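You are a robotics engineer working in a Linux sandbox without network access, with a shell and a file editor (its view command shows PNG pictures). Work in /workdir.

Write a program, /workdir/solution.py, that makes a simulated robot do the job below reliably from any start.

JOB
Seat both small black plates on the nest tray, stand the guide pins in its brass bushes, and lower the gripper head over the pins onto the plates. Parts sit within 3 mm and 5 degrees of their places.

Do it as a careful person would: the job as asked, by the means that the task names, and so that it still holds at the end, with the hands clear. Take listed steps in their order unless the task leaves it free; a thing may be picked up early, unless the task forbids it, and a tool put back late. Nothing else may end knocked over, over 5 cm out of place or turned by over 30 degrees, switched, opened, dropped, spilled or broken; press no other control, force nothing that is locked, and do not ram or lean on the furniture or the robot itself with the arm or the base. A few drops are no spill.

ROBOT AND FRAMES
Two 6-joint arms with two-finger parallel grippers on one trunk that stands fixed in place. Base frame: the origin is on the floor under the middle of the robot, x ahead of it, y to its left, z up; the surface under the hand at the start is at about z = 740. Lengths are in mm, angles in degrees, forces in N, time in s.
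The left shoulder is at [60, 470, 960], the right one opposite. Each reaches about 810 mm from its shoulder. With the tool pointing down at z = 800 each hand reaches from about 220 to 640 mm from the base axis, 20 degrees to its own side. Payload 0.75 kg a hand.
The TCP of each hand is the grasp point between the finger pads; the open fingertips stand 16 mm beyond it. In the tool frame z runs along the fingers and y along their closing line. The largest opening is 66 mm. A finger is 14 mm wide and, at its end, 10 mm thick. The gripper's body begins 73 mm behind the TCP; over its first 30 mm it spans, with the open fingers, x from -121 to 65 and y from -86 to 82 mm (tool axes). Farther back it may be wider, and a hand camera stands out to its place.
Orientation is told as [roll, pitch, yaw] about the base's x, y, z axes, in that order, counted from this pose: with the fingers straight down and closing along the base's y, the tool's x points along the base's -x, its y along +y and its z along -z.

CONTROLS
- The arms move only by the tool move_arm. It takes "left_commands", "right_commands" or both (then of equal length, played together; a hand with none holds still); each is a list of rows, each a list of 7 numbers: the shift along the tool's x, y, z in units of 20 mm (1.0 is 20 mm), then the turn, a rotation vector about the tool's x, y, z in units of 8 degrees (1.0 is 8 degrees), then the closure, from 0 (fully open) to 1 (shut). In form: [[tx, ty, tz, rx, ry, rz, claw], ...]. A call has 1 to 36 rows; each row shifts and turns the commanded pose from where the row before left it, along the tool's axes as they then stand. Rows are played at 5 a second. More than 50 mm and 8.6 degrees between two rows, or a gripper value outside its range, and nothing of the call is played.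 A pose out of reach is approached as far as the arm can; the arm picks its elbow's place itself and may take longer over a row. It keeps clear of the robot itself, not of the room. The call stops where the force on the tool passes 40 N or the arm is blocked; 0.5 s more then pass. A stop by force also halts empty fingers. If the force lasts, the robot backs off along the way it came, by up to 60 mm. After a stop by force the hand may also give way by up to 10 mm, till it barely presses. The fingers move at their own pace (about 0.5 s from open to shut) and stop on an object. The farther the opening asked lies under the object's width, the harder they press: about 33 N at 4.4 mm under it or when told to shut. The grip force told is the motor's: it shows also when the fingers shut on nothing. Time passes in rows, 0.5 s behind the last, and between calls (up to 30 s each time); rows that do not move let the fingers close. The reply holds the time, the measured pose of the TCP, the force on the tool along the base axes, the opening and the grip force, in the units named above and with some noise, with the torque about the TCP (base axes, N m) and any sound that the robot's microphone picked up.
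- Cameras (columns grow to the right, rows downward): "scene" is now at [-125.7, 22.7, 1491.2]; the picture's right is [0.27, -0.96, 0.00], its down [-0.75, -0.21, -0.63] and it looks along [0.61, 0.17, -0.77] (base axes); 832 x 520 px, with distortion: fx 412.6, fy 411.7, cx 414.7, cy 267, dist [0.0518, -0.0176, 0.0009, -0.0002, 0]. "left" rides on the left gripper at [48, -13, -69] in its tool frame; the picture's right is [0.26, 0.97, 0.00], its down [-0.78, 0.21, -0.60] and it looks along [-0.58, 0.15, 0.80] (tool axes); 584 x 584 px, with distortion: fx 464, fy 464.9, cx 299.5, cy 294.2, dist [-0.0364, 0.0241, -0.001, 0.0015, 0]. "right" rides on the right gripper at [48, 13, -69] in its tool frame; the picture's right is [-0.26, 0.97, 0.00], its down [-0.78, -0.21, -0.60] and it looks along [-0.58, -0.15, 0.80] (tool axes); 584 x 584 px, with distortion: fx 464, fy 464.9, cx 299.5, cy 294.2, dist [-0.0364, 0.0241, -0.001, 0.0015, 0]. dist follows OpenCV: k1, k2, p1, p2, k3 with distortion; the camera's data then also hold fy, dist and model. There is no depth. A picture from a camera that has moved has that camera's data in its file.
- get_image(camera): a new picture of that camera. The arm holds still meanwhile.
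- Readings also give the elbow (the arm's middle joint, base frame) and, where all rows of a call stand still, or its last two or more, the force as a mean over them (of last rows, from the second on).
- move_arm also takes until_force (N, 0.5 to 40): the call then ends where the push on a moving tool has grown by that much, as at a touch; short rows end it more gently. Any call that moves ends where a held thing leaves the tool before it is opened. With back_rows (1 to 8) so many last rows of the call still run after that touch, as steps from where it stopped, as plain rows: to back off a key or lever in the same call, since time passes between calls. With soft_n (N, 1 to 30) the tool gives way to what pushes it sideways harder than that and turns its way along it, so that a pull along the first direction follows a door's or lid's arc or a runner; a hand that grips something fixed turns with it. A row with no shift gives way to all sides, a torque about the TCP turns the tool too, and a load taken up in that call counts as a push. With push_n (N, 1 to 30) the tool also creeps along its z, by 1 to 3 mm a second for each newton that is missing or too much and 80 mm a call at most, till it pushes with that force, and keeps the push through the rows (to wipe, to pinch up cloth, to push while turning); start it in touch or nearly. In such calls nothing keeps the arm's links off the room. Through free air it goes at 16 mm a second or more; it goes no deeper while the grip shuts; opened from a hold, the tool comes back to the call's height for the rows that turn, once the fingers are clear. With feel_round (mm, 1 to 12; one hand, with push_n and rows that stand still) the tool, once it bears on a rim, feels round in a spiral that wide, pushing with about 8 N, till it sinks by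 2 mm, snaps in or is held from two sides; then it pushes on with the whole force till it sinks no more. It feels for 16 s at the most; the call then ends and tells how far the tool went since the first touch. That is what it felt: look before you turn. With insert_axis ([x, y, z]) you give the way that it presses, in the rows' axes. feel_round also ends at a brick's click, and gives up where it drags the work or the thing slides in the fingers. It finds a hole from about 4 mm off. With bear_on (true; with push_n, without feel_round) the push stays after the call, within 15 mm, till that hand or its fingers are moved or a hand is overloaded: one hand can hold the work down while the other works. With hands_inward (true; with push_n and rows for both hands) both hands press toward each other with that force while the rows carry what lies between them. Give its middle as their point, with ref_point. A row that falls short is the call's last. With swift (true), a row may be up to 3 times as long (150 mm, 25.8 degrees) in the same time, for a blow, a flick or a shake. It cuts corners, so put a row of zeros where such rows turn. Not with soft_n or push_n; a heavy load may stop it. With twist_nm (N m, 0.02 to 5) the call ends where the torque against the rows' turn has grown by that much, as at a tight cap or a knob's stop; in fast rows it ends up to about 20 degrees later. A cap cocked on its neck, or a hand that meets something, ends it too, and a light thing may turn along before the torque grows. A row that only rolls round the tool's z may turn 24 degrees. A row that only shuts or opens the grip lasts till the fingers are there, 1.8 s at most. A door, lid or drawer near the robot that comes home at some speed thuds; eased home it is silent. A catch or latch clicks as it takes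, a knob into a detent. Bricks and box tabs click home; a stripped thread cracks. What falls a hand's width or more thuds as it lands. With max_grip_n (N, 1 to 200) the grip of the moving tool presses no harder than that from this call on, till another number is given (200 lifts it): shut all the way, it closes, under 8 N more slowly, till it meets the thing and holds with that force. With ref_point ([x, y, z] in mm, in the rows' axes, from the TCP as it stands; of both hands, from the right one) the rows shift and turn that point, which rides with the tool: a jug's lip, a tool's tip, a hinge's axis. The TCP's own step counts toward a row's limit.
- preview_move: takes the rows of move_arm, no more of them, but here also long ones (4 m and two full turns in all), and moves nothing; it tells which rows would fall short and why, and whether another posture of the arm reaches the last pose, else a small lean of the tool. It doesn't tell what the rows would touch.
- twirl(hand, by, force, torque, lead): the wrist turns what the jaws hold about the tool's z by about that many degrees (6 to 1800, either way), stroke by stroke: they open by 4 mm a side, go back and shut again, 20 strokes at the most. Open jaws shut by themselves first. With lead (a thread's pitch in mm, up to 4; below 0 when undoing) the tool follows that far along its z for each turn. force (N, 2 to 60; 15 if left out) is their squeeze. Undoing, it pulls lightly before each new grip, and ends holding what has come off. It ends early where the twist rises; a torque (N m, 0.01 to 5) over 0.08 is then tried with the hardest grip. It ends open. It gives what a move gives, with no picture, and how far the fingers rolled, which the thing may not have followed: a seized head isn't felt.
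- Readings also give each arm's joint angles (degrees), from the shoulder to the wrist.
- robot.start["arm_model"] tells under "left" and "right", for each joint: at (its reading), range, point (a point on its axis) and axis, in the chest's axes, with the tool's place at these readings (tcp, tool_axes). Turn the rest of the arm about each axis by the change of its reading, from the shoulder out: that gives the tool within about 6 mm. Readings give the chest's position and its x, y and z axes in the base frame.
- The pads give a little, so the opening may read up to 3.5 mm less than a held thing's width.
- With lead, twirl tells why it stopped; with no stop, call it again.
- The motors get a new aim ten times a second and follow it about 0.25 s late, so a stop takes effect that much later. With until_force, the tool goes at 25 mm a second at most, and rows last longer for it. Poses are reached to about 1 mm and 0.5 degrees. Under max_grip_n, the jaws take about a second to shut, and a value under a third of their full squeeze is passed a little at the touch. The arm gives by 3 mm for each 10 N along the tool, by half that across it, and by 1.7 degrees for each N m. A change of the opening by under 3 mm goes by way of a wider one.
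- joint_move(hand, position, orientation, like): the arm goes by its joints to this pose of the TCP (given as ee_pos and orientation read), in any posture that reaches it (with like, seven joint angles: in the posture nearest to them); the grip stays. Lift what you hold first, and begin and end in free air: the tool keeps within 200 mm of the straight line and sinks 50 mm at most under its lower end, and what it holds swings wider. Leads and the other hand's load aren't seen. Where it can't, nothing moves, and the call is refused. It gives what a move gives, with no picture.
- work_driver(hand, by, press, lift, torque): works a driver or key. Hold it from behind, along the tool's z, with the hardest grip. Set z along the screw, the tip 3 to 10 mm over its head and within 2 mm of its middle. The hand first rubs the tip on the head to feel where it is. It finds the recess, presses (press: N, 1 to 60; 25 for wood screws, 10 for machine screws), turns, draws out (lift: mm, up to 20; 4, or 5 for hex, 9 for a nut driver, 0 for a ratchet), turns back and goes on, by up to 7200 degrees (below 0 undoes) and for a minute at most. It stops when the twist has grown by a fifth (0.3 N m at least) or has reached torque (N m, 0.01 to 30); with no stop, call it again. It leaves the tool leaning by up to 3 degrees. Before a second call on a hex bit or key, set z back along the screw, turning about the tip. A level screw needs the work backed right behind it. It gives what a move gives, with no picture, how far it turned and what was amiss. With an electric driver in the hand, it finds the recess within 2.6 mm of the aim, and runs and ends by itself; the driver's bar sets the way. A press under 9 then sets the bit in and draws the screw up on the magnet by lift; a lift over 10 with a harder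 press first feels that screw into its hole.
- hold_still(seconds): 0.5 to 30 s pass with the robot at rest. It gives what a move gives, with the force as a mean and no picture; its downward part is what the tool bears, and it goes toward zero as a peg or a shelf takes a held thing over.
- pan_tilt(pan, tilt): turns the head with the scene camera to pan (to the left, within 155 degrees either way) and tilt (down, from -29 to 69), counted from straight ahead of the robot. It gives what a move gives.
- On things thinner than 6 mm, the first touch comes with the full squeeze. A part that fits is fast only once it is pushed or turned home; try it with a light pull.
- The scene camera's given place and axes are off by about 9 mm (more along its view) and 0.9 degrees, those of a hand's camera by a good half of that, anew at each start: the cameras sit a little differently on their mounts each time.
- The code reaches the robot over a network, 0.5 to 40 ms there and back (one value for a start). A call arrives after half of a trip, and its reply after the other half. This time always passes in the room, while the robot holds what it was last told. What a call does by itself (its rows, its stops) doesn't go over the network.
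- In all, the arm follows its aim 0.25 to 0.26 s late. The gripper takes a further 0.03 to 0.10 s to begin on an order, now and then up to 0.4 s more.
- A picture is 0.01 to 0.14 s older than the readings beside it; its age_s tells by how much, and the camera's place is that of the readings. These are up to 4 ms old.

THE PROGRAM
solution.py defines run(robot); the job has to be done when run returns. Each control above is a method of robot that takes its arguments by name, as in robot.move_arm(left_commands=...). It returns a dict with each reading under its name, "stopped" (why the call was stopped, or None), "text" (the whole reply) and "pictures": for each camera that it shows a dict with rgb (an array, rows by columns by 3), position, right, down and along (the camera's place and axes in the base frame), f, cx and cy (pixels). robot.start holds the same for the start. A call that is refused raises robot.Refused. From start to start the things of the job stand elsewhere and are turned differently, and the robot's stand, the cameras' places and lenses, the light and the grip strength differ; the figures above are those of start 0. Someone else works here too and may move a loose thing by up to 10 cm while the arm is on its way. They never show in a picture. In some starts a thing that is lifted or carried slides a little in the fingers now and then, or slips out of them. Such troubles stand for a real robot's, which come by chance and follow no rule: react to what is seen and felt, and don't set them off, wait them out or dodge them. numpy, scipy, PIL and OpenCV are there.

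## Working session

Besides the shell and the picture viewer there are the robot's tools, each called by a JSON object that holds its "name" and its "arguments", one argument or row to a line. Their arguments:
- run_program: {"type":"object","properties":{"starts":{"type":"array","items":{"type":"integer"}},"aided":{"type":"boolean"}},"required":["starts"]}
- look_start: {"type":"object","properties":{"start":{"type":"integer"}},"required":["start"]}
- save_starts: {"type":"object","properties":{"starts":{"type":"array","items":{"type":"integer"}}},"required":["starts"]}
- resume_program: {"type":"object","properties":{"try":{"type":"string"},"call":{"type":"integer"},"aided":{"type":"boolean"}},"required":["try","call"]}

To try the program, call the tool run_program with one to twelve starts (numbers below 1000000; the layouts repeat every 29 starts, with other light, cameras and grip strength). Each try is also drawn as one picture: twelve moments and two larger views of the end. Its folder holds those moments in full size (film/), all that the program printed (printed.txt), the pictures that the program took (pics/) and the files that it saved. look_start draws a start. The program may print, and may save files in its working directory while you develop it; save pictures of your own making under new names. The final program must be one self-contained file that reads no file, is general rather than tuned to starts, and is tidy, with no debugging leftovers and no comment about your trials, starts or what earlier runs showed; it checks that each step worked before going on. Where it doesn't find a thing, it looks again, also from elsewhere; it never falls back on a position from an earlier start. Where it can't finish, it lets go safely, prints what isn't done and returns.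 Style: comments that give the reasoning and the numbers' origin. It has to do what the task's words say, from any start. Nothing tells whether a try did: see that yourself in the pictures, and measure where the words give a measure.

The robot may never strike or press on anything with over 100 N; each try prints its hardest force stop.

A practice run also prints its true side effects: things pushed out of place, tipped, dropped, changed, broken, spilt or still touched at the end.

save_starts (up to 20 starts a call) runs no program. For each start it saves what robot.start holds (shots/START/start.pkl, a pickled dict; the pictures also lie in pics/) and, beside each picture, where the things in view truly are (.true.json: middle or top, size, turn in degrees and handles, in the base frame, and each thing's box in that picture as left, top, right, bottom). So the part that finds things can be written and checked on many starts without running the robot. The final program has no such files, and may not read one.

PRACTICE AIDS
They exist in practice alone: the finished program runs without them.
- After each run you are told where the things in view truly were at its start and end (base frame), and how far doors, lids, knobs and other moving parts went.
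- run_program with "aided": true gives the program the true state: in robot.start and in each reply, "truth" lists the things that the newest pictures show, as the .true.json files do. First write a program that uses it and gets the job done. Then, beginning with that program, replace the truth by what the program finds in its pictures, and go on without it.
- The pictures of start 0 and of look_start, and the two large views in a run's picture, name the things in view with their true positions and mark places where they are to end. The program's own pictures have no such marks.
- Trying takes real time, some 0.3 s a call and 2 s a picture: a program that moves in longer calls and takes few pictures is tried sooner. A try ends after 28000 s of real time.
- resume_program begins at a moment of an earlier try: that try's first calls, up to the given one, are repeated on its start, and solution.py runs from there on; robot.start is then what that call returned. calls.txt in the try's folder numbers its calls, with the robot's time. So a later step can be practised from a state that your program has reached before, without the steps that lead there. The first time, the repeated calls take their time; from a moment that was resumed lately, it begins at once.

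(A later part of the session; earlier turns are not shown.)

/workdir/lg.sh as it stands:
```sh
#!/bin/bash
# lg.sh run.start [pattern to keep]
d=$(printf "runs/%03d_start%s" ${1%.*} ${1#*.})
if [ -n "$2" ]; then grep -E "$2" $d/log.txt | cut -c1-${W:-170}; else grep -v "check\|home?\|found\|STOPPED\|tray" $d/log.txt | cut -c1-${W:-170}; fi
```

{"name": "run_program", "arguments": {
  "starts": [37,43,51,75,47,48,52,53],
  "aided": true
}}

```text
start 37: the program ran to its end; ended at 715 s after 300 calls; force stops 1, the hardest at 40 N; side effects: none; picture: runs/045_start37/film.png
truly, at the start (base frame, mm): small black plate middle [500.0, -35.0, 755.0], turned -27.0 degrees; guide pin middle [312.0, 35.0, 792.0], turned -115.0 degrees; small black plate middle [499.0, 214.0, 744.0], turned 137.0 degrees; guide pin middle [357.0, 14.0, 792.0], turned -115.0 degrees; gripper head middle [686.0, 208.0, 785.0], turned -102.0 degrees; case middle [370.0, -155.0, 748.0], turned -87.0 degrees; pin block middle [334.0, 25.0, 752.0], turned -115.0 degrees; case middle [490.0, -155.0, 748.0], turned -92.0 degrees; ribbed rest middle [487.0, 42.0, 748.0], turned -95.0 degrees; brown mailer left inner wall middle [403.0, -289.0, 741.0], turned to -0.0 degrees (shut 90.0, open 0.0); blue plug middle [374.0, 401.0, 746.0], turned -90.0 degrees; red plug middle [442.0, 401.0, 746.0], turned -90.0 degrees; brown mailer left wall top middle [403.0, -320.0, 741.0], turned to -0.0 degrees (shut 90.0, open 0.0); nest tray middle [365.0, 190.0, 757.0], turned -90.0 degrees; yellow plug middle [306.0, 401.0, 746.0], turned -90.0 degrees; brown mailer left outer wall middle [403.0, -352.0, 741.0], turned to -0.0 degrees (shut 90.0, open 0.0)
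truly, at the end (base frame, mm): small black plate middle [365.0, 158.0, 772.0], turned -90.0 degrees; guide pin middle [365.0, 274.0, 801.0], turned -90.0 degrees; small black plate middle [365.0, 222.0, 772.0], turned -90.0 degrees; guide pin middle [365.0, 106.0, 801.0], turned -91.0 degrees; gripper head middle [365.0, 190.0, 821.0], turned 91.0 degrees; yellow plug middle [340.0, 491.0, 746.0], turned -90.0 degrees; brown mailer right front ear middle [330.0, -565.0, 741.0], turned to -0.0 degrees (shut 90.0, open 0.0); brown mailer front wall middle [329.0, -465.0, 741.0], turned to 0.0 degrees (shut 90.0, open 0.0); blue plug middle [408.0, 491.0, 746.0], turned -90.0 degrees; brown mailer right outer wall middle [403.0, -578.0, 741.0], turned to -0.0 degrees (shut 90.0, open 0.0); brown mailer middle [403.0, -465.0, 741.0], turned -90.0 degrees; yellow plug middle [306.0, 401.0, 746.0], turned -90.0 degrees; blue plug middle [374.0, 401.0, 746.0], turned -90.0 degrees; brown mailer right wall top middle [403.0, -610.0, 741.0], turned to -0.0 degrees (shut 90.0, open 0.0); red plug middle [476.0, 491.0, 746.0], turned -90.0 degrees; brown mailer right inner wall middle [403.0, -641.0, 741.0], turned to -0.0 degrees (shut 90.0, open 0.0)
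truly, parts that move: brown mailer left inner wall turns from 90 (shut) to 0 (open) degrees: -0 at the start, -0 to -0 on the way, -0 at the end; brown mailer left wall top turns from 90 (shut) to 0 (open) degrees: -0 at the start, -0 to -0 on the way, -0 at the end; brown mailer left outer wall turns from 90 (shut) to 0 (open) degrees: -0 at the start, -0 to -0 on the way, -0 at the end; brown mailer right front ear turns from 90 (shut) to 0 (open) degrees: -0 at the start, -0 to -0 on the way, -0 at the end; brown mailer front wall turns from 90 (shut) to 0 (open) degrees: 0 at the start, 0 to 0 on the way, 0 at the end; brown mailer right outer wall turns from 90 (shut) to 0 (open) degrees: -0 at the start, -0 to -0 on the way, -0 at the end; brown mailer right wall top turns from 90 (shut) to 0 (open) degrees: -0 at the start, -0 to -0 on the way, -0 at the end; brown mailer right inner wall turns from 90 (shut) to 0 (open) degrees: -0 at the start, -0 to -0 on the way, -0 at the end
Trouble: the fingers didn't get hold of the plate.
Trouble: the head is no longer where it was.
The plates are seated, the pins stand in the bushes, and the head rests on the plates.
calls 301 pics 62 cpu 216

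start 43: the program ran to its end; ended at 904 s after 306 calls; force stops 0; side effects: none; picture: runs/045_start43/film.png
truly, at the start (base frame, mm): small black plate middle [458.0, -34.0, 752.0], turned 147.0 degrees; guide pin middle [300.0, 71.0, 792.0], turned -81.0 degrees; small black plate middle [471.0, 295.0, 744.0], turned 32.0 degrees; guide pin middle [349.0, 79.0, 792.0], turned -81.0 degrees; gripper head middle [665.0, 212.0, 785.0], turned -73.0 degrees; pin block middle [324.0, 75.0, 752.0], turned -81.0 degrees; case middle [429.0, -124.0, 748.0], turned -67.0 degrees; red plug middle [392.0, 451.0, 746.0], turned -90.0 degrees; blue plug middle [324.0, 451.0, 746.0], turned -90.0 degrees; ribbed rest middle [455.0, 115.0, 748.0], turned -90.0 degrees; case middle [542.0, -84.0, 748.0], turned -72.0 degrees; brown mailer left inner wall middle [353.0, -239.0, 741.0], turned to -0.0 degrees (shut 90.0, open 0.0); nest tray middle [315.0, 240.0, 757.0], turned -90.0 degrees; yellow plug middle [256.0, 451.0, 746.0], turned -90.0 degrees; brown mailer left wall top middle [353.0, -270.0, 741.0], turned to -0.0 degrees (shut 90.0, open 0.0); blue plug middle [358.0, 541.0, 746.0], turned -90.0 degrees
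truly, at the end (base frame, mm): small black plate middle [246.0, 64.0, 744.0], turned -180.0 degrees; guide pin middle [300.0, 71.0, 792.0], turned -81.0 degrees; small black plate middle [315.0, 272.0, 772.0], turned -90.0 degrees; guide pin middle [349.0, 79.0, 792.0], turned -81.0 degrees; gripper head middle [665.0, 212.0, 785.0], turned -73.0 degrees; blue plug middle [358.0, 541.0, 746.0], turned -90.0 degrees; brown mailer right outer wall middle [353.0, -528.0, 741.0], turned to -0.0 degrees (shut 90.0, open 0.0); brown mailer right wall top middle [353.0, -560.0, 741.0], turned to -0.0 degrees (shut 90.0, open 0.0); blue plug middle [324.0, 451.0, 746.0], turned -90.0 degrees; yellow plug middle [290.0, 541.0, 746.0], turned -90.0 degrees; brown mailer right front ear middle [280.0, -515.0, 741.0], turned to -0.0 degrees (shut 90.0, open 0.0); red plug middle [392.0, 451.0, 746.0], turned -90.0 degrees; brown mailer right inner wall middle [353.0, -591.0, 741.0], turned to -0.0 degrees (shut 90.0, open 0.0); red plug middle [426.0, 541.0, 746.0], turned -90.0 degrees; yellow plug middle [256.0, 451.0, 746.0], turned -90.0 degrees; brown mailer right back ear middle [426.0, -515.0, 741.0], turned to 0.0 degrees (shut 90.0, open 0.0)
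truly, parts that move: brown mailer left inner wall turns from 90 (shut) to 0 (open) degrees: -0 at the start, -0 to -0 on the way, -0 at the end; brown mailer left wall top turns from 90 (shut) to 0 (open) degrees: -0 at the start, -0 to -0 on the way, -0 at the end; brown mailer right outer wall turns from 90 (shut) to 0 (open) degrees: -0 at the start, -0 to -0 on the way, -0 at the end; brown mailer right wall top turns from 90 (shut) to 0 (open) degrees: -0 at the start, -0 to -0 on the way, -0 at the end; brown mailer right front ear turns from 90 (shut) to 0 (open) degrees: -0 at the start, -0 to -0 on the way, -0 at the end; brown mailer right inner wall turns from 90 (shut) to 0 (open) degrees: -0 at the start, -0 to -0 on the way, -0 at the end; brown mailer right back ear turns from 90 (shut) to 0 (open) degrees: 0 at the start, 0 to 0 on the way, 0 at the end; brown mailer front wall turns from 90 (shut) to 0 (open) degrees: 0 at the start, 0 to 0 on the way, 0 at the end
Trouble: the plate is no longer where it was.
Trouble: no hand can bring the plate to its place.
Trouble: no hand can bring the plate to its place.
Stopped because no hand can bring the plate to its place. Not in place: plate, pin, head.
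calls 307 pics 66 cpu 523

start 51: the program ran to its end; ended at 706 s after 305 calls; force stops 0; side effects: none; picture: runs/045_start51/film.png
truly, at the start (base frame, mm): small black plate middle [544.0, 118.0, 760.0], turned 102.0 degrees; guide pin middle [402.0, -20.0, 792.0], turned -99.0 degrees; small black plate middle [473.0, -105.0, 744.0], turned 81.0 degrees; guide pin middle [452.0, -27.0, 792.0], turned -99.0 degrees; gripper head middle [676.0, 156.0, 793.0], turned -117.0 degrees; nest tray middle [415.0, 140.0, 757.0], turned -90.0 degrees; case middle [420.0, -205.0, 748.0], turned -87.0 degrees; pin block middle [427.0, -24.0, 752.0], turned -99.0 degrees; case middle [540.0, -205.0, 748.0], turned -92.0 degrees; yellow plug middle [356.0, 351.0, 746.0], turned -90.0 degrees; ribbed rest middle [553.0, 126.0, 748.0], turned -92.0 degrees; brown mailer left inner wall middle [453.0, -339.0, 741.0], turned to -0.0 degrees (shut 90.0, open 0.0); blue plug middle [424.0, 351.0, 746.0], turned -90.0 degrees; brown mailer left wall top middle [453.0, -370.0, 741.0], turned to -0.0 degrees (shut 90.0, open 0.0); red plug middle [492.0, 351.0, 746.0], turned -90.0 degrees; brown mailer left front ear middle [380.0, -415.0, 741.0], turned to -0.0 degrees (shut 90.0, open 0.0)
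truly, at the end (base frame, mm): small black plate middle [415.0, 172.0, 772.0], turned 90.0 degrees; guide pin middle [416.0, 224.0, 801.0], turned 164.0 degrees; small black plate middle [415.0, 108.0, 772.0], turned -90.0 degrees; guide pin middle [414.0, 56.0, 801.0], turned -136.0 degrees; gripper head middle [415.0, 139.0, 821.0], turned -91.0 degrees; brown mailer front wall middle [379.0, -515.0, 741.0], turned to 0.0 degrees (shut 90.0, open 0.0); yellow plug middle [390.0, 441.0, 746.0], turned -90.0 degrees; brown mailer right front ear middle [380.0, -615.0, 741.0], turned to -0.0 degrees (shut 90.0, open 0.0); brown mailer left front ear middle [380.0, -415.0, 741.0], turned to -0.0 degrees (shut 90.0, open 0.0); brown mailer middle [453.0, -515.0, 741.0], turned -90.0 degrees; blue plug middle [458.0, 441.0, 746.0], turned -90.0 degrees; yellow plug middle [356.0, 351.0, 746.0], turned -90.0 degrees; brown mailer right outer wall middle [453.0, -628.0, 741.0], turned to -0.0 degrees (shut 90.0, open 0.0); brown mailer left outer wall middle [453.0, -402.0, 741.0], turned to -0.0 degrees (shut 90.0, open 0.0); brown mailer right wall top middle [453.0, -660.0, 741.0], turned to -0.0 degrees (shut 90.0, open 0.0); blue plug middle [424.0, 351.0, 746.0], turned -90.0 degrees
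truly, parts that move: brown mailer left inner wall turns from 90 (shut) to 0 (open) degrees: -0 at the start, -0 to -0 on the way, -0 at the end; brown mailer left wall top turns from 90 (shut) to 0 (open) degrees: -0 at the start, -0 to -0 on the way, -0 at the end; brown mailer left front ear turns from 90 (shut) to 0 (open) degrees: -0 at the start, -0 to -0 on the way, -0 at the end; brown mailer front wall turns from 90 (shut) to 0 (open) degrees: 0 at the start, 0 to 0 on the way, 0 at the end; brown mailer right front ear turns from 90 (shut) to 0 (open) degrees: -0 at the start, -0 to -0 on the way, -0 at the end; brown mailer right outer wall turns from 90 (shut) to 0 (open) degrees: -0 at the start, -0 to -0 on the way, -0 at the end; brown mailer left outer wall turns from 90 (shut) to 0 (open) degrees: -0 at the start, -0 to -0 on the way, -0 at the end; brown mailer right wall top turns from 90 (shut) to 0 (open) degrees: -0 at the start, -0 to -0 on the way, -0 at the end
The plates are seated, the pins stand in the bushes, and the head rests on the plates.
calls 306 pics 58 cpu 231

start 75: the program ran to its end; ended at 763 s after 299 calls; force stops 0; side effects: none; picture: runs/045_start75/film.png
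truly, at the start (base frame, mm): small black plate middle [463.0, 161.0, 744.0], turned 146.0 degrees; guide pin middle [307.0, -12.0, 792.0], turned -91.0 degrees; small black plate middle [434.0, -105.0, 744.0], turned 54.0 degrees; guide pin middle [357.0, -13.0, 792.0], turned -91.0 degrees; gripper head middle [660.0, 159.0, 785.0], turned 57.0 degrees; case middle [440.0, -205.0, 748.0], turned -92.0 degrees; case middle [320.0, -205.0, 748.0], turned -87.0 degrees; pin block middle [332.0, -13.0, 752.0], turned -91.0 degrees; red plug middle [392.0, 351.0, 746.0], turned -90.0 degrees; blue plug middle [324.0, 351.0, 746.0], turned -90.0 degrees; ribbed rest middle [455.0, 15.0, 748.0], turned -90.0 degrees; parking stand middle [555.0, 145.0, 761.0], turned -90.0 degrees; brown mailer left inner wall middle [353.0, -339.0, 741.0], turned to -0.0 degrees (shut 90.0, open 0.0); nest tray middle [315.0, 140.0, 757.0], turned -90.0 degrees; red plug middle [426.0, 441.0, 746.0], turned -90.0 degrees; blue plug middle [358.0, 441.0, 746.0], turned -90.0 degrees
truly, at the end (base frame, mm): small black plate middle [315.0, 108.0, 772.0], turned 90.0 degrees; guide pin middle [316.0, 56.0, 801.0], turned 85.0 degrees; small black plate middle [315.0, 172.0, 772.0], turned -90.0 degrees; guide pin middle [316.0, 224.0, 801.0], turned 90.0 degrees; gripper head middle [316.0, 141.0, 821.0], turned -90.0 degrees; brown mailer middle [353.0, -515.0, 741.0], turned -90.0 degrees; brown mailer front wall middle [279.0, -515.0, 741.0], turned to 0.0 degrees (shut 90.0, open 0.0); blue plug middle [358.0, 441.0, 746.0], turned -90.0 degrees; yellow plug middle [290.0, 441.0, 746.0], turned -90.0 degrees; brown mailer back wall middle [428.0, -515.0, 741.0], turned to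 -0.0 degrees (shut 90.0, open 0.0); brown mailer right front ear middle [280.0, -615.0, 741.0], turned to -0.0 degrees (shut 90.0, open 0.0); brown mailer right outer wall middle [353.0, -628.0, 741.0], turned to -0.0 degrees (shut 90.0, open 0.0); red plug middle [426.0, 441.0, 746.0], turned -90.0 degrees; brown mailer left front ear middle [280.0, -415.0, 741.0], turned to -0.0 degrees (shut 90.0, open 0.0); brown mailer left outer wall middle [353.0, -402.0, 741.0], turned to -0.0 degrees (shut 90.0, open 0.0); brown mailer right back ear middle [426.0, -615.0, 741.0], turned to 0.0 degrees (shut 90.0, open 0.0)
truly, parts that move: brown mailer left inner wall turns from 90 (shut) to 0 (open) degrees: -0 at the start, -0 to -0 on the way, -0 at the end; brown mailer left wall top turns from 90 (shut) to 0 (open) degrees: -0 at the start, -0 to -0 on the way, -0 at the end; brown mailer front wall turns from 90 (shut) to 0 (open) degrees: 0 at the start, 0 to 0 on the way, 0 at the end; brown mailer back wall turns from 90 (shut) to 0 (open) degrees: -0 at the start, -0 to -0 on the way, -0 at the end; brown mailer right front ear turns from 90 (shut) to 0 (open) degrees: -0 at the start, -0 to -0 on the way, -0 at the end; brown mailer left front ear turns from 90 (shut) to 0 (open) degrees: -0 at the start, -0 to -0 on the way, -0 at the end; brown mailer right outer wall turns from 90 (shut) to 0 (open) degrees: -0 at the start, -0 to -0 on the way, -0 at the end; brown mailer left outer wall turns from 90 (shut) to 0 (open) degrees: -0 at the start, -0 to -0 on the way, -0 at the end
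The plates are seated, the pins stand in the bushes, and the head rests on the plates.
calls 300 pics 59 cpu 303

start 47: the program ran to its end; ended at 751 s after 312 calls; force stops 0; side effects: none; picture: runs/045_start47/film.png
truly, at the start (base frame, mm): small black plate middle [446.0, -12.0, 759.0], turned 142.0 degrees; guide pin middle [293.0, -44.0, 792.0], turned -59.0 degrees; small black plate middle [425.0, -120.0, 744.0], turned -91.0 degrees; guide pin middle [336.0, -19.0, 792.0], turned -59.0 degrees; gripper head middle [664.0, 124.0, 785.0], turned 86.0 degrees; nest tray middle [315.0, 140.0, 757.0], turned -90.0 degrees; pin block middle [315.0, -31.0, 752.0], turned -59.0 degrees; case middle [320.0, -205.0, 748.0], turned -87.0 degrees; case middle [419.0, -202.0, 748.0], turned -85.0 degrees; red plug middle [392.0, 351.0, 746.0], turned -90.0 degrees; blue plug middle [324.0, 351.0, 746.0], turned -90.0 degrees; parking stand middle [555.0, 145.0, 761.0], turned -90.0 degrees; ribbed rest middle [463.0, 24.0, 748.0], turned -91.0 degrees; yellow plug middle [256.0, 351.0, 746.0], turned -90.0 degrees; blue plug middle [358.0, 441.0, 746.0], turned -90.0 degrees; brown mailer left inner wall middle [353.0, -339.0, 741.0], turned to -0.0 degrees (shut 90.0, open 0.0)
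truly, at the end (base frame, mm): small black plate middle [315.0, 108.0, 772.0], turned 90.0 degrees; guide pin middle [315.0, 224.0, 801.0], turned 14.0 degrees; small black plate middle [315.0, 172.0, 772.0], turned -90.0 degrees; guide pin middle [316.0, 56.0, 801.0], turned -92.0 degrees; gripper head middle [316.0, 139.0, 821.0], turned -90.0 degrees; brown mailer middle [353.0, -515.0, 741.0], turned -90.0 degrees; brown mailer front wall middle [279.0, -515.0, 741.0], turned to 0.0 degrees (shut 90.0, open 0.0); yellow plug middle [290.0, 441.0, 746.0], turned -90.0 degrees; blue plug middle [358.0, 441.0, 746.0], turned -90.0 degrees; brown mailer back wall middle [428.0, -515.0, 741.0], turned to -0.0 degrees (shut 90.0, open 0.0); brown mailer right front ear middle [280.0, -615.0, 741.0], turned to -0.0 degrees (shut 90.0, open 0.0); brown mailer right outer wall middle [353.0, -628.0, 741.0], turned to -0.0 degrees (shut 90.0, open 0.0); brown mailer left front ear middle [280.0, -415.0, 741.0], turned to -0.0 degrees (shut 90.0, open 0.0); brown mailer left outer wall middle [353.0, -402.0, 741.0], turned to -0.0 degrees (shut 90.0, open 0.0); red plug middle [426.0, 441.0, 746.0], turned -90.0 degrees; brown mailer right back ear middle [426.0, -615.0, 741.0], turned to 0.0 degrees (shut 90.0, open 0.0)
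truly, parts that move: brown mailer left inner wall turns from 90 (shut) to 0 (open) degrees: -0 at the start, -0 to -0 on the way, -0 at the end; brown mailer front wall turns from 90 (shut) to 0 (open) degrees: 0 at the start, 0 to 0 on the way, 0 at the end; brown mailer back wall turns from 90 (shut) to 0 (open) degrees: -0 at the start, -0 to -0 on the way, -0 at the end; brown mailer right front ear turns from 90 (shut) to 0 (open) degrees: -0 at the start, -0 to -0 on the way, -0 at the end; brown mailer left front ear turns from 90 (shut) to 0 (open) degrees: -0 at the start, -0 to -0 on the way, -0 at the end; brown mailer right outer wall turns from 90 (shut) to 0 (open) degrees: -0 at the start, -0 to -0 on the way, -0 at the end; brown mailer left outer wall turns from 90 (shut) to 0 (open) degrees: -0 at the start, -0 to -0 on the way, -0 at the end; brown mailer right back ear turns from 90 (shut) to 0 (open) degrees: 0 at the start, 0 to 0 on the way, 0 at the end
The plates are seated, the pins stand in the bushes, and the head rests on the plates.
calls 313 pics 64 cpu 290

start 48: the program ran to its end; ended at 731 s after 305 calls; force stops 0; side effects: none; picture: runs/045_start48/film.png
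truly, at the start (base frame, mm): small black plate middle [502.0, 93.0, 744.0], turned -43.0 degrees; guide pin middle [323.0, -102.0, 792.0], turned -83.0 degrees; small black plate middle [493.0, -210.0, 752.0], turned 50.0 degrees; guide pin middle [373.0, -96.0, 792.0], turned -83.0 degrees; gripper head middle [620.0, -69.0, 785.0], turned -111.0 degrees; pin block middle [348.0, -99.0, 752.0], turned -83.0 degrees; case middle [370.0, -255.0, 748.0], turned -87.0 degrees; nest tray middle [365.0, 90.0, 757.0], turned -90.0 degrees; case middle [476.0, -287.0, 748.0], turned -97.0 degrees; yellow plug middle [306.0, 302.0, 746.0], turned -90.0 degrees; ribbed rest middle [505.0, -35.0, 748.0], turned -90.0 degrees; blue plug middle [374.0, 302.0, 746.0], turned -90.0 degrees; brown mailer left inner wall middle [403.0, -389.0, 741.0], turned to -0.0 degrees (shut 90.0, open 0.0); red plug middle [442.0, 302.0, 746.0], turned -90.0 degrees; brown mailer left wall top middle [403.0, -420.0, 741.0], turned to -0.0 degrees (shut 90.0, open 0.0); yellow plug middle [340.0, 392.0, 746.0], turned -90.0 degrees
truly, at the end (base frame, mm): small black plate middle [365.0, 122.0, 772.0], turned 90.0 degrees; guide pin middle [365.0, 174.0, 801.0], turned 14.0 degrees; small black plate middle [365.0, 58.0, 772.0], turned 90.0 degrees; guide pin middle [365.0, 6.0, 801.0], turned -92.0 degrees; gripper head middle [365.0, 90.0, 821.0], turned -90.0 degrees; brown mailer front wall middle [329.0, -565.0, 741.0], turned to 0.0 degrees (shut 90.0, open 0.0); brown mailer left front ear middle [330.0, -465.0, 741.0], turned to -0.0 degrees (shut 90.0, open 0.0); brown mailer middle [403.0, -565.0, 741.0], turned -90.0 degrees; brown mailer left outer wall middle [403.0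, -452.0, 741.0], turned to -0.0 degrees (shut 90.0, open 0.0); yellow plug middle [340.0, 392.0, 746.0], turned -90.0 degrees; blue plug middle [408.0, 392.0, 746.0], turned -90.0 degrees; brown mailer left wall top middle [403.0, -420.0, 741.0], turned to -0.0 degrees (shut 90.0, open 0.0); brown mailer right front ear middle [330.0, -664.0, 741.0], turned to -0.0 degrees (shut 90.0, open 0.0); brown mailer left inner wall middle [403.0, -389.0, 741.0], turned to -0.0 degrees (shut 90.0, open 0.0); brown mailer back wall middle [478.0, -565.0, 741.0], turned to -0.0 degrees (shut 90.0, open 0.0); brown mailer left back ear middle [476.0, -465.0, 741.0], turned to 0.0 degrees (shut 90.0, open 0.0)
truly, parts that move: brown mailer left inner wall turns from 90 (shut) to 0 (open) degrees: -0 at the start, -0 to -0 on the way, -0 at the end; brown mailer left wall top turns from 90 (shut) to 0 (open) degrees: -0 at the start, -0 to -0 on the way, -0 at the end; brown mailer front wall turns from 90 (shut) to 0 (open) degrees: 0 at the start, 0 to 0 on the way, 0 at the end; brown mailer left front ear turns from 90 (shut) to 0 (open) degrees: -0 at the start, -0 to -0 on the way, -0 at the end; brown mailer left outer wall turns from 90 (shut) to 0 (open) degrees: -0 at the start, -0 to -0 on the way, -0 at the end; brown mailer right front ear turns from 90 (shut) to 0 (open) degrees: -0 at the start, -0 to -0 on the way, -0 at the end; brown mailer back wall turns from 90 (shut) to 0 (open) degrees: -0 at the start, -0 to -0 on the way, -0 at the end; brown mailer left back ear turns from 90 (shut) to 0 (open) degrees: 0 at the start, 0 to 0 on the way, 0 at the end
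Trouble: the plate slipped out of the fingers.
The plates are seated, the pins stand in the bushes, and the head rests on the plates.
calls 306 pics 60 cpu 227

start 52: the program ran to its end; ended at 930 s after 381 calls; force stops 0; side effects: none; picture: runs/045_start52/film.png
truly, at the start (base frame, mm): small black plate middle [584.0, 103.0, 744.0], turned -159.0 degrees; guide pin middle [315.0, 71.0, 792.0], turned -98.0 degrees; small black plate middle [310.0, -35.0, 752.0], turned -58.0 degrees; guide pin middle [365.0, 64.0, 792.0], turned -98.0 degrees; gripper head middle [520.0, -10.0, 785.0], turned -175.0 degrees; case middle [317.0, -108.0, 748.0], turned -98.0 degrees; nest tray middle [315.0, 240.0, 757.0], turned -90.0 degrees; case middle [440.0, -105.0, 748.0], turned -92.0 degrees; pin block middle [340.0, 68.0, 752.0], turned -98.0 degrees; brown mailer left inner wall middle [353.0, -239.0, 741.0], turned to -0.0 degrees (shut 90.0, open 0.0); ribbed rest middle [455.0, 115.0, 748.0], turned -90.0 degrees; brown mailer left wall top middle [353.0, -270.0, 741.0], turned to -0.0 degrees (shut 90.0, open 0.0); parking stand middle [555.0, 245.0, 761.0], turned -90.0 degrees; brown mailer left outer wall middle [353.0, -302.0, 741.0], turned to -0.0 degrees (shut 90.0, open 0.0); blue plug middle [324.0, 451.0, 746.0], turned -90.0 degrees; red plug middle [392.0, 451.0, 746.0], turned -90.0 degrees
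truly, at the end (base frame, mm): small black plate middle [315.0, 272.0, 772.0], turned 90.0 degrees; guide pin middle [319.0, 304.0, 760.0], turned 90.0 degrees; small black plate middle [315.0, 208.0, 772.0], turned -90.0 degrees; guide pin middle [315.0, 156.0, 801.0], turned -90.0 degrees; gripper head middle [315.0, 240.0, 821.0], turned 90.0 degrees; blue plug middle [358.0, 541.0, 746.0], turned -90.0 degrees; yellow plug middle [290.0, 541.0, 746.0], turned -90.0 degrees; brown mailer right outer wall middle [353.0, -528.0, 741.0], turned to -0.0 degrees (shut 90.0, open 0.0); brown mailer right front ear middle [280.0, -515.0, 741.0], turned to -0.0 degrees (shut 90.0, open 0.0); blue plug middle [324.0, 451.0, 746.0], turned -90.0 degrees; brown mailer right wall top middle [353.0, -560.0, 741.0], turned to -0.0 degrees (shut 90.0, open 0.0); red plug middle [392.0, 451.0, 746.0], turned -90.0 degrees; brown mailer right inner wall middle [353.0, -591.0, 741.0], turned to -0.0 degrees (shut 90.0, open 0.0); yellow plug middle [256.0, 451.0, 746.0], turned -90.0 degrees; red plug middle [426.0, 541.0, 746.0], turned -90.0 degrees; brown mailer right back ear middle [426.0, -515.0, 741.0], turned to 0.0 degrees (shut 90.0, open 0.0)
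truly, parts that move: brown mailer left inner wall turns from 90 (shut) to 0 (open) degrees: -0 at the start, -0 to -0 on the way, -0 at the end; brown mailer left wall top turns from 90 (shut) to 0 (open) degrees: -0 at the start, -0 to -0 on the way, -0 at the end; brown mailer left outer wall turns from 90 (shut) to 0 (open) degrees: -0 at the start, -0 to -0 on the way, -0 at the end; brown mailer right outer wall turns from 90 (shut) to 0 (open) degrees: -0 at the start, -0 to -0 on the way, -0 at the end; brown mailer right wall top turns from 90 (shut) to 0 (open) degrees: -0 at the start, -0 to -0 on the way, -0 at the end; brown mailer right front ear turns from 90 (shut) to 0 (open) degrees: -0 at the start, -0 to -0 on the way, -0 at the end; brown mailer right inner wall turns from 90 (shut) to 0 (open) degrees: -0 at the start, -0 to -0 on the way, -0 at the end; brown mailer right back ear turns from 90 (shut) to 0 (open) degrees: 0 at the start, 0 to 0 on the way, 0 at the end
Trouble: the plate is no longer where it was.
Trouble: the plate slipped out of the fingers.
Trouble: the pin isn't where it was put.
The plates are seated, the pins stand in the bushes, and the head rests on the plates.
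calls 382 pics 72 cpu 233

start 53: the program ran to its end; ended at 1075 s after 358 calls; force stops 0; side effects: none; picture: runs/045_start53/film.png
truly, at the start (base frame, mm): small black plate middle [525.0, 5.0, 760.0], turned 23.0 degrees; guide pin middle [291.0, -9.0, 792.0], turned -114.0 degrees; small black plate middle [302.0, -123.0, 753.0], turned -169.0 degrees; guide pin middle [337.0, -30.0, 792.0], turned -114.0 degrees; gripper head middle [562.0, 157.0, 760.0], turned -122.0 degrees; nest tray middle [315.0, 140.0, 757.0], turned -90.0 degrees; parking stand middle [460.0, 216.0, 761.0], turned -99.0 degrees; red plug middle [392.0, 351.0, 746.0], turned -90.0 degrees; blue plug middle [324.0, 351.0, 746.0], turned -90.0 degrees; pin block middle [314.0, -19.0, 752.0], turned -114.0 degrees; yellow plug middle [256.0, 351.0, 746.0], turned -90.0 degrees; case middle [325.0, -201.0, 748.0], turned -82.0 degrees; ribbed rest middle [499.0, -13.0, 748.0], turned -73.0 degrees; blue plug middle [358.0, 441.0, 746.0], turned -90.0 degrees; red plug middle [426.0, 441.0, 746.0], turned -90.0 degrees; yellow plug middle [290.0, 441.0, 746.0], turned -90.0 degrees
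truly, at the end (base frame, mm): small black plate middle [525.0, 5.0, 760.0], turned 23.0 degrees; guide pin middle [291.0, -9.0, 792.0], turned -114.0 degrees; small black plate middle [315.0, 108.0, 772.0], turned 90.0 degrees; guide pin middle [337.0, -30.0, 792.0], turned -114.0 degrees; gripper head middle [562.0, 157.0, 760.0], turned -122.0 degrees; brown mailer middle [353.0, -515.0, 741.0], turned -90.0 degrees; brown mailer front wall middle [279.0, -515.0, 741.0], turned to 0.0 degrees (shut 90.0, open 0.0); blue plug middle [358.0, 441.0, 746.0], turned -90.0 degrees; yellow plug middle [290.0, 441.0, 746.0], turned -90.0 degrees; brown mailer right front ear middle [280.0, -615.0, 741.0], turned to -0.0 degrees (shut 90.0, open 0.0); red plug middle [426.0, 441.0, 746.0], turned -90.0 degrees; brown mailer back wall middle [428.0, -515.0, 741.0], turned to -0.0 degrees (shut 90.0, open 0.0); brown mailer right outer wall middle [353.0, -628.0, 741.0], turned to -0.0 degrees (shut 90.0, open 0.0); brown mailer left front ear middle [280.0, -415.0, 741.0], turned to -0.0 degrees (shut 90.0, open 0.0); brown mailer left outer wall middle [353.0, -402.0, 741.0], turned to -0.0 degrees (shut 90.0, open 0.0); brown mailer right back ear middle [426.0, -615.0, 741.0], turned to 0.0 degrees (shut 90.0, open 0.0)
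truly, parts that move: brown mailer front wall turns from 90 (shut) to 0 (open) degrees: 0 at the start, 0 to 0 on the way, 0 at the end; brown mailer back wall turns from 90 (shut) to 0 (open) degrees: -0 at the start, -0 to -0 on the way, -0 at the end; brown mailer right front ear turns from 90 (shut) to 0 (open) degrees: -0 at the start, -0 to -0 on the way, -0 at the end; brown mailer left front ear turns from 90 (shut) to 0 (open) degrees: -0 at the start, -0 to -0 on the way, -0 at the end; brown mailer right outer wall turns from 90 (shut) to 0 (open) degrees: -0 at the start, -0 to -0 on the way, -0 at the end; brown mailer left outer wall turns from 90 (shut) to 0 (open) degrees: -0 at the start, -0 to -0 on the way, -0 at the end; brown mailer right back ear turns from 90 (shut) to 0 (open) degrees: 0 at the start, 0 to 0 on the way, 0 at the end; brown mailer left back ear turns from 90 (shut) to 0 (open) degrees: 0 at the start, 0 to 0 on the way, 0 at the end
Trouble: the plate is no longer where it was.
Trouble: the plate is no longer where it was.
Stopped because a plate can't be found. Not in place: plate, pin, head.
calls 359 pics 95 cpu 663
```

```bash
cd /workdir; W=170 ./lg.sh 45.53 "found|PLAN|hover|MISHAP|check plate|TRAY M|home\? plate" | head -50
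```

```text
[73]   found head 0.85 [561.5 163.2 758.9] [81.4 45.8 45.5] ([562.0, 157.0, 760.0], -122.0, 90)
[73]   home? plate -0.28 736 [314.2 176.2 770.2]
[73]   home? plate -0.14 740 [314.9 112.5 771. ]
[73]   found plate 0.80 [ 302.1 -119.6  752.1] [-12.2   3.6 100.5] ([302.0, -123.0, 753.0], -169.0, 11)
[73]   home? plate -0.28 736 [314.2 176.2 770.2]
[73]   home? plate -0.14 740 [314.9 112.5 771. ]
[73]   found plate 0.76 [525.3  10.1 755.2] [ -98.9 -150.3   -0. ] ([525.0, 5.0, 760.0], 23.0, 0)
[73]   found case 0.91 [ 440.6 -200.3  746.6] [ -0.2   0.2 -91.3] ([440.0, -205.0, 748.0], -92.0, 0)
[73]   found case 0.91 [ 325.4 -196.9  747.1] [ 0.2  0.1 98.3] ([325.0, -201.0, 748.0], -82.0, 0)
[73]   found pin block 0.79 [313.4 -15.  752. ] [  0.1   0.4 156.5] None
[73]   found rest 0.93 [498.9  -7.3 746.3] [ -0.2  -0.1 107.3] None
[73]   found stand 0.90 [458.7 221.8 759.6] [ 0.1  0.  81.8] None
[73]   found pin 0.68 [336.1 -25.4 792. ] [  0.7   0.  156.5] ([337.0, -30.0, 792.0], -114.0, 0)
[73]   found pin 0.63 [290.8  -5.4 792.6] [ -0.1   1.1 156.5] ([291.0, -9.0, 792.0], -114.0, 0)
[73] PLAN plate 0 9.53 ('right', 46, 14, 62)
[78] hover plate 0.92 148 moved [-0.9  1.3 -0.8] ([302.0, -123.0, 753.0], -169.0, 11)
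[87] hover plate 0.85 136 moved [-0.1 -0.3 -0. ] ([302.0, -123.0, 753.0], -169.0, 11)
[102] PLAN plate 1 0.78 ('left', 46, 0, 62)
[109] hover plate 0.90 112 moved [ 0.2 -0.6  0.1] ([315.0, 140.0, 775.0], 149.0, 0)
[114] hover plate 0.87 120 moved [0.6 0.7 0.1] ([315.0, 140.0, 775.0], 149.0, 0)
[131] PLAN plate 0 24.12 ('right', 52, 40, 66.0)
[138] hover plate 0.67 124 moved [-0.5 -0.6 -1.3] ([525.0, 5.0, 760.0], 23.0, 0)
[138] MISHAP the plate is no longer where it was
[190]   check plate 0.76 0.76 579 [ 0.6  0.1 -1.6  1.5  0.  -0.2]
[190]   home? plate -0.15 597 [313.4 175.9 771.7]
[190]   home? plate -0.15 597 [313.4 175.9 771.7]
[227]   check plate 0.81 0.81 740 [ 0.6  0.  -1.8  1.  -0.1 -0. ]
[227]   home? plate -0.20 740 [313.4 176.1 770.9]
[227]   found plate 0.76 [525.9   9.8 754.7] [-148.9   98.5   -2.5] ([525.0, 5.0, 760.0], 23.0, 0)
[227] PLAN plate 0 26.15 ('right', 52, 40, 66.0)
[232] hover plate 0.66 133 moved [-1.4  0.3 -0.4] ([525.0, 5.0, 760.0], 23.0, 0)
[232] MISHAP the plate is no longer where it was
[284]   check plate 0.76 0.77 578 [ 0.3  0.2 -1.3  1.7 -0.1 -0.2]
[284]   home? plate -0.12 597 [313.2 176.2 771.5]
[284]   home? plate -0.12 597 [313.2 176.2 771.5]
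[321]   check plate 0.78 0.78 740 [-0.3 -0.2 -0.4  0.3 -0.1 -0.1]
[321]   home? plate -0.04 740 [313.2 175.6 770.6]
[321]   home? plate -0.04 740 [313.2 175.6 770.6]
[356]   check plate 0.74 0.74 740 [-0.2 -0.2  0.2  0.3  0.2  0. ]
[356]   home? plate -0.45 740 [312.7 175.6 769.9]
[356]   home? plate -0.45 740 [312.7 175.6 769.9]
```

```bash
cd /workdir && W=170 ./lg.sh 45.43 "found plate|PLAN|hover|MISHAP|SHOVE|PUT|after" | head -30; echo; W=190 ./lg.sh 45.52 "^\[(2[4-9][0-9]|3[0-9][0-9])\]" | grep -v "check [cr]\|check stand\|check pin block\|check tray\|check plate" | head -70
```

```text
[70]   found plate 0.84 [453.7 -25.6 750.5] [-4.5 10.3 57.4] ([458.0, -34.0, 752.0], 147.0, 10)
[70]   found plate 0.80 [459.9 304.1 742.2] [  0.1   0.7 123. ] ([471.0, 295.0, 744.0], 32.0, 0)
[70] PLAN plate 0 8.90 ('right', 46, 2, 62)
[75] hover plate 0.79 132 moved [-0.6  0.2 -1. ] ([458.0, -34.0, 752.0], 147.0, 10)
[82] hover plate 0.82 132 moved [0.1 0.3 0.4] ([458.0, -34.0, 752.0], 147.0, 10)
[87] PUT False 10.25 59.40 [   0. -256.    4.]
[99] after 0.91 148 [ 0.6  2.5 -0.4] tilt 0.09 False ([312.0, -14.0, 744.0], 180.0, 0)
[99] PLAN plate 0 0.79 ('left', 46, 1, 62)
[106] hover plate 0.92 124 moved [-0.6  0.7 -1.5] ([471.0, 295.0, 744.0], 32.0, 0)
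[112] hover plate 0.88 116 moved [-0.4 -0.4 -0.4] ([471.0, 295.0, 744.0], 32.0, 0)
[116] PUT True 1.50 55.10 [-0.5 32.  32. ]
[130] after 0.88 108 [ 0.1  0.2 -0.2] tilt 0.42 True ([315.0, 272.0, 772.0], -90.0, 0)
[130] PLAN plate 0 1.78 ('left', 46, 0, 62)
[136] hover plate 0.94 111 moved [ 1.  -0.3 -0.8] ([312.0, -14.0, 744.0], 180.0, 0)
[142] hover plate -0.16 114 moved [0.6 0.  0.1] ([248.0, -38.0, 744.0], 180.0, 0)
[144] MISHAP the plate is no longer where it was
[157]   found plate 0.82 [242.6 -32.8 742.6] [  2.7   0.4 -88.6] ([247.0, -38.0, 744.0], -179.0, 0)
[157] PLAN plate 0 inf None
[167]   found plate 0.88 [241.1 -32.8 744.6] [ 1.3  4.1 91.7] ([247.0, -38.0, 744.0], -179.0, 0)
[167] MISHAP no hand can bring the plate to its place
[181] PLAN plate 0 inf None
[181] SHOVE ('right', array([-2.2, 70. , -0. ]))
[186] hover plate 0.91 48 moved [ 0.9 -0.2 -0.3] ([247.0, -38.0, 744.0], -179.0, 0)
[205]   found plate 0.76 [239.7  24.6 747.4] [-123.3 -130.6   -2.2] ([247.0, 22.0, 744.0], -179.0, 0)
[205] PLAN plate 0 inf None
[205] SHOVE ('right', array([-2.3, 39.9,  0. ]))
[210] hover plate 0.87 57 moved [ 0.7  2.5 -1.7] ([247.0, 22.0, 744.0], -179.0, 0)
[210] PLAN plate 0 inf None
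[210] SHOVE ('right', array([-1.4, 40. ,  0. ]))
[216] hover plate 0.89 50 moved [ 0.4  0.3 -0.3] ([247.0, 22.0, 744.0], -179.0, 0)

[240] STOPPED row 3 (left hand): it sank and bears again, or is held from two 
[240] FELT [-7.2 -4.2 -0.9 -0.2  2.2 -0. ] [ 0.5 -0.4  2. ]
[248] near [-1.5  0.8 26.   0.3  0.4  0.2] [-1.7  0.1 -1.6]
[248] down [-1.5  0.8 26.   0.3  0.4  0.2] [-1.7  0.1 -1.6]
[249] STOPPED row 3 (left hand): it sank and bears again, or is held from two 
[249] FELT [-3.9 -9.2 -0.8  1.1  0.7 -0.4] [ 0.8 -1.2  4.7]
[252] held 0.55 0.55 62 w 10.70 [-0.1 -0.1 -0.2 -0.5  1.1  0. ] [312.3 319.1 867.4] ([304.0, 315.0, 869.0], -104.0, 8)
[252] tray 0.71 68 [-0.1  0.5 -0.1 -0.   0.  -0. ]
[254] gauge -0.83 [-2.6 -7.4 -0.8 -1.3 -0.1 -0.7] [-1.   1.4  8. ]
[258] near [ 0.3 -0.1 25.8 -0.2  0.1  0.2] [-2.8  2.1  0.5]
[258] down [ 0.3 -0.1 25.8 -0.2  0.1  0.2] [-2.8  2.1  0.5]
[259] STOPPED row 3 (left hand): it sank and bears again, or is held from two 
[259] FELT [-2.9 -7.  -0.7 -0.2 -0.6 -0.1] [-0.8  0.6  0.6]
[263] tray 0.78 55 [-0.3  0.2 -0.1  0.   0.   0. ]
[263] after 0.20 82 [-0.5 -1.8 -0.7] tilt 1.78 True ([319.0, 304.0, 760.0], 90.0, 90)
[263] MISHAP the pin isn't where it was put
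[275]   check head 0.90 0.89 100 [ 0.3 -0.8  0.1 -0.7 -0.3  0. ]
[275]   check pin 0.78 0.79 79 [ 0.6 -0.3  0.3  0.2  0.2 -0. ]
[275]   check pin 0.33 0.38 246 [ 0.1  0.3 -1.3  1.9 -0.7 -0. ]
[275] PLAN pin 0 0.00 ('left', 12, 0, 28)
[279] hover pin 0.87 0 moved [ 1.5  0.8 -0.1] ([365.0, 64.0, 792.0], -98.0, 0)
[284]   sink [ 0.4  0.7 -0.2  0.1  0.   0.1] [0.9 0.5 1.2]
[284] down [ 0.4  0.7 -0.2  0.1  0.   0.1] [0.9 0.5 1.2]
[286] hover pin 0.81 0 moved [-0.3 -1.2  0.3] ([365.0, 64.0, 792.0], -98.0, 0)
[287] shut 11.30 [ 0.8  1.7 -0.5] [-1.9  1.1  4.5]
[287] moment 0.860
[290] held 0.74 0.74 37 w 11.30 [-0.1  0.2 -0.3  0.   0.5 -0. ] [370.9  69.3 858.5] ([365.0, 66.0, 858.0], -98.0, 0)
[290] PUT True 0.00 29.30 [  1.2 -84.   60.5]
[295] held 0.79 0.79 37 w 11.30 [-0.4  0.1  0.3  0.1  0.4 -0. ] [321.7 158.1 870.2] ([316.0, 155.0, 870.0], -89.0, 1)
[295] tray 0.75 64 [ 0.  -0.2  0.2 -0.1  0.   0.1]
[297] gauge 0.02 [-3.7 -5.3  0.  -1.3 -0.1 -0.9] [ 2.  -2.7  5.4]
[307] near [ 0.6 -0.1 27.2 -0.   0.   0. ] [-1.   1.  -0.7]
[307] down [ 0.6 -0.1 27.2 -0.   0.   0. ] [-1.   1.  -0.7]
[308] STOPPED row 3 (left hand): it sank and bears again, or is held from two 
[308] FELT [-0.  -0.1 -0.2 -0.5 -0.   0.5] [ 0.3 -0.2  3.8]
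[313] tray 0.82 73 [ 0.   0.  -0.6  0.  -0.  -0.1]
[313] after 0.80 82 [ 0.3  0.1 -0.6] tilt 0.38 True ([315.0, 156.0, 801.0], -89.0, 0)
[313] PLAN head 0 5.33 ('left', 44, 45, 60)
[318] hover head 0.86 245 moved [ 0.4  0.6 -0.2] ([520.0, -10.0, 785.0], -175.0, 0)
[322]   sink [-0.3  1.1 -3.1  0.5  0.2  0.3] [-5.1  2.8  2.4]
[323] down [ 0.1 -1.3 -1.6 -0.1 -0.1 -0.3] [-2.9  2.   1.2]
[325] hover head 0.84 81 moved [-0.2 -0.5 -0. ] ([520.0, -10.0, 785.0], -175.0, 0)
[326] shut 43.80 [ 0.2 -0.9 -1.6] [-1.4  2.9  2.5]
[326] moment 1.242
[328] held 0.74 0.74 85 w 43.80 [-0.6  0.4  1.2 -0.6 -0.4 -0.3] [526.7  -3.8 784.1] ([520.0, -10.0, 786.0], -175.0, 0)
[328] HAUL 0.00 [-0.4 -0.   1.3] 5.00 [-128.3   16.     0. ] 1.020
[332] hauled [ 3.9  0.7 -0.2 -0.1 -0.2  0.6] [ 4.7 -3.  -3.4]
[334] held 0.86 0.86 86 w 43.80 [ 0.1 -0.2 -0.6  0.5  0.4  0.2] [403.7  13.1 786.6] ([396.0, 9.0, 786.0], -170.0, 1)
[337] held 0.87 0.87 86 w 43.80 [ 0.  -0.   0.   0.1 -0.1  0.1] [399.   12.5 827.6] ([392.0, 8.0, 827.0], -170.0, 1)
[337] PUT True 0.00 61.80 [-0.   0.  81.4]
[342] held 0.88 0.88 88 w 43.80 [-2.9  0.3  4.7  0.2 -2.2  0.4] [319.4 241.7 882.8] ([316.0, 238.0, 883.0], 90.0, 3)
[344] held 0.88 0.88 88 w 43.80 [-0.  0.  0. -0. -0. -0.] [319.9 241.9 882.4] ([316.0, 238.0, 883.0], 90.0, 3)
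[344] PUT True 0.00 61.80 [-0.   0.  81.4]
[347] held 0.89 0.89 88 w 43.80 [-0. -0.  0. -0. -0. -0.] [317.9 243.7 884.8] ([314.0, 240.0, 885.0], 90.0, 1)
[347] tray 0.77 17 [ 0.1  0.  -0.4  0.  -0.   0. ]
[353] near [ 0.6  0.1 42.4 -0.2 -0.1 -0.1] [ 4.9 -2.3 -5.4]
[354]   sink [ 0.7 -0.4  3.1 -0.5 -0.4 -0.1] [ 0.6  1.  -3.6]
[354] down [ 0.7 -0.4  9.1 -0.5 -0.4 -0.1] [ 0.6  1.  -3.6]
[356] held 0.87 0.87 88 w 43.80 [-0.1  0.   0.1  0.1 -0.   0. ] [318.2 242.9 829.4] ([315.0, 240.0, 831.0], 90.0, 0)
[364] near [-0.9  0.2  4.2  0.1  0.2  0.1] [ 2.1 -0.8 -5.3]
[365]   sink [ 0.1 -0.7  2.9 -0.3 -0.2 -0. ] [ 1.1  0.  -0.6]
[365] down [ 0.1 -0.7 -0.1 -0.3 -0.2 -0. ] [ 1.1  0.  -0.6]
[369] tray 0.88 38 [ 0.1 -0.2  0.  -0.   0.1 -0.1]
[369] after 0.84 217 [-0.3 -0.3  0.1] tilt 0.23 True ([315.0, 240.0, 821.0], 90.0, 0)
[379]   check pin 0.49 0.59 132 [-0.1 -1.7 -1.1  0.4 -0.1  0. ]
[379]   check pin 0.76 0.77 99 [ 0.1  1.   0.5  1.  -0.   0. ]
[379]   check head 0.82 0.83 746 [ 0.   0.   0.3 -0.2  0.1 -0.1]
```

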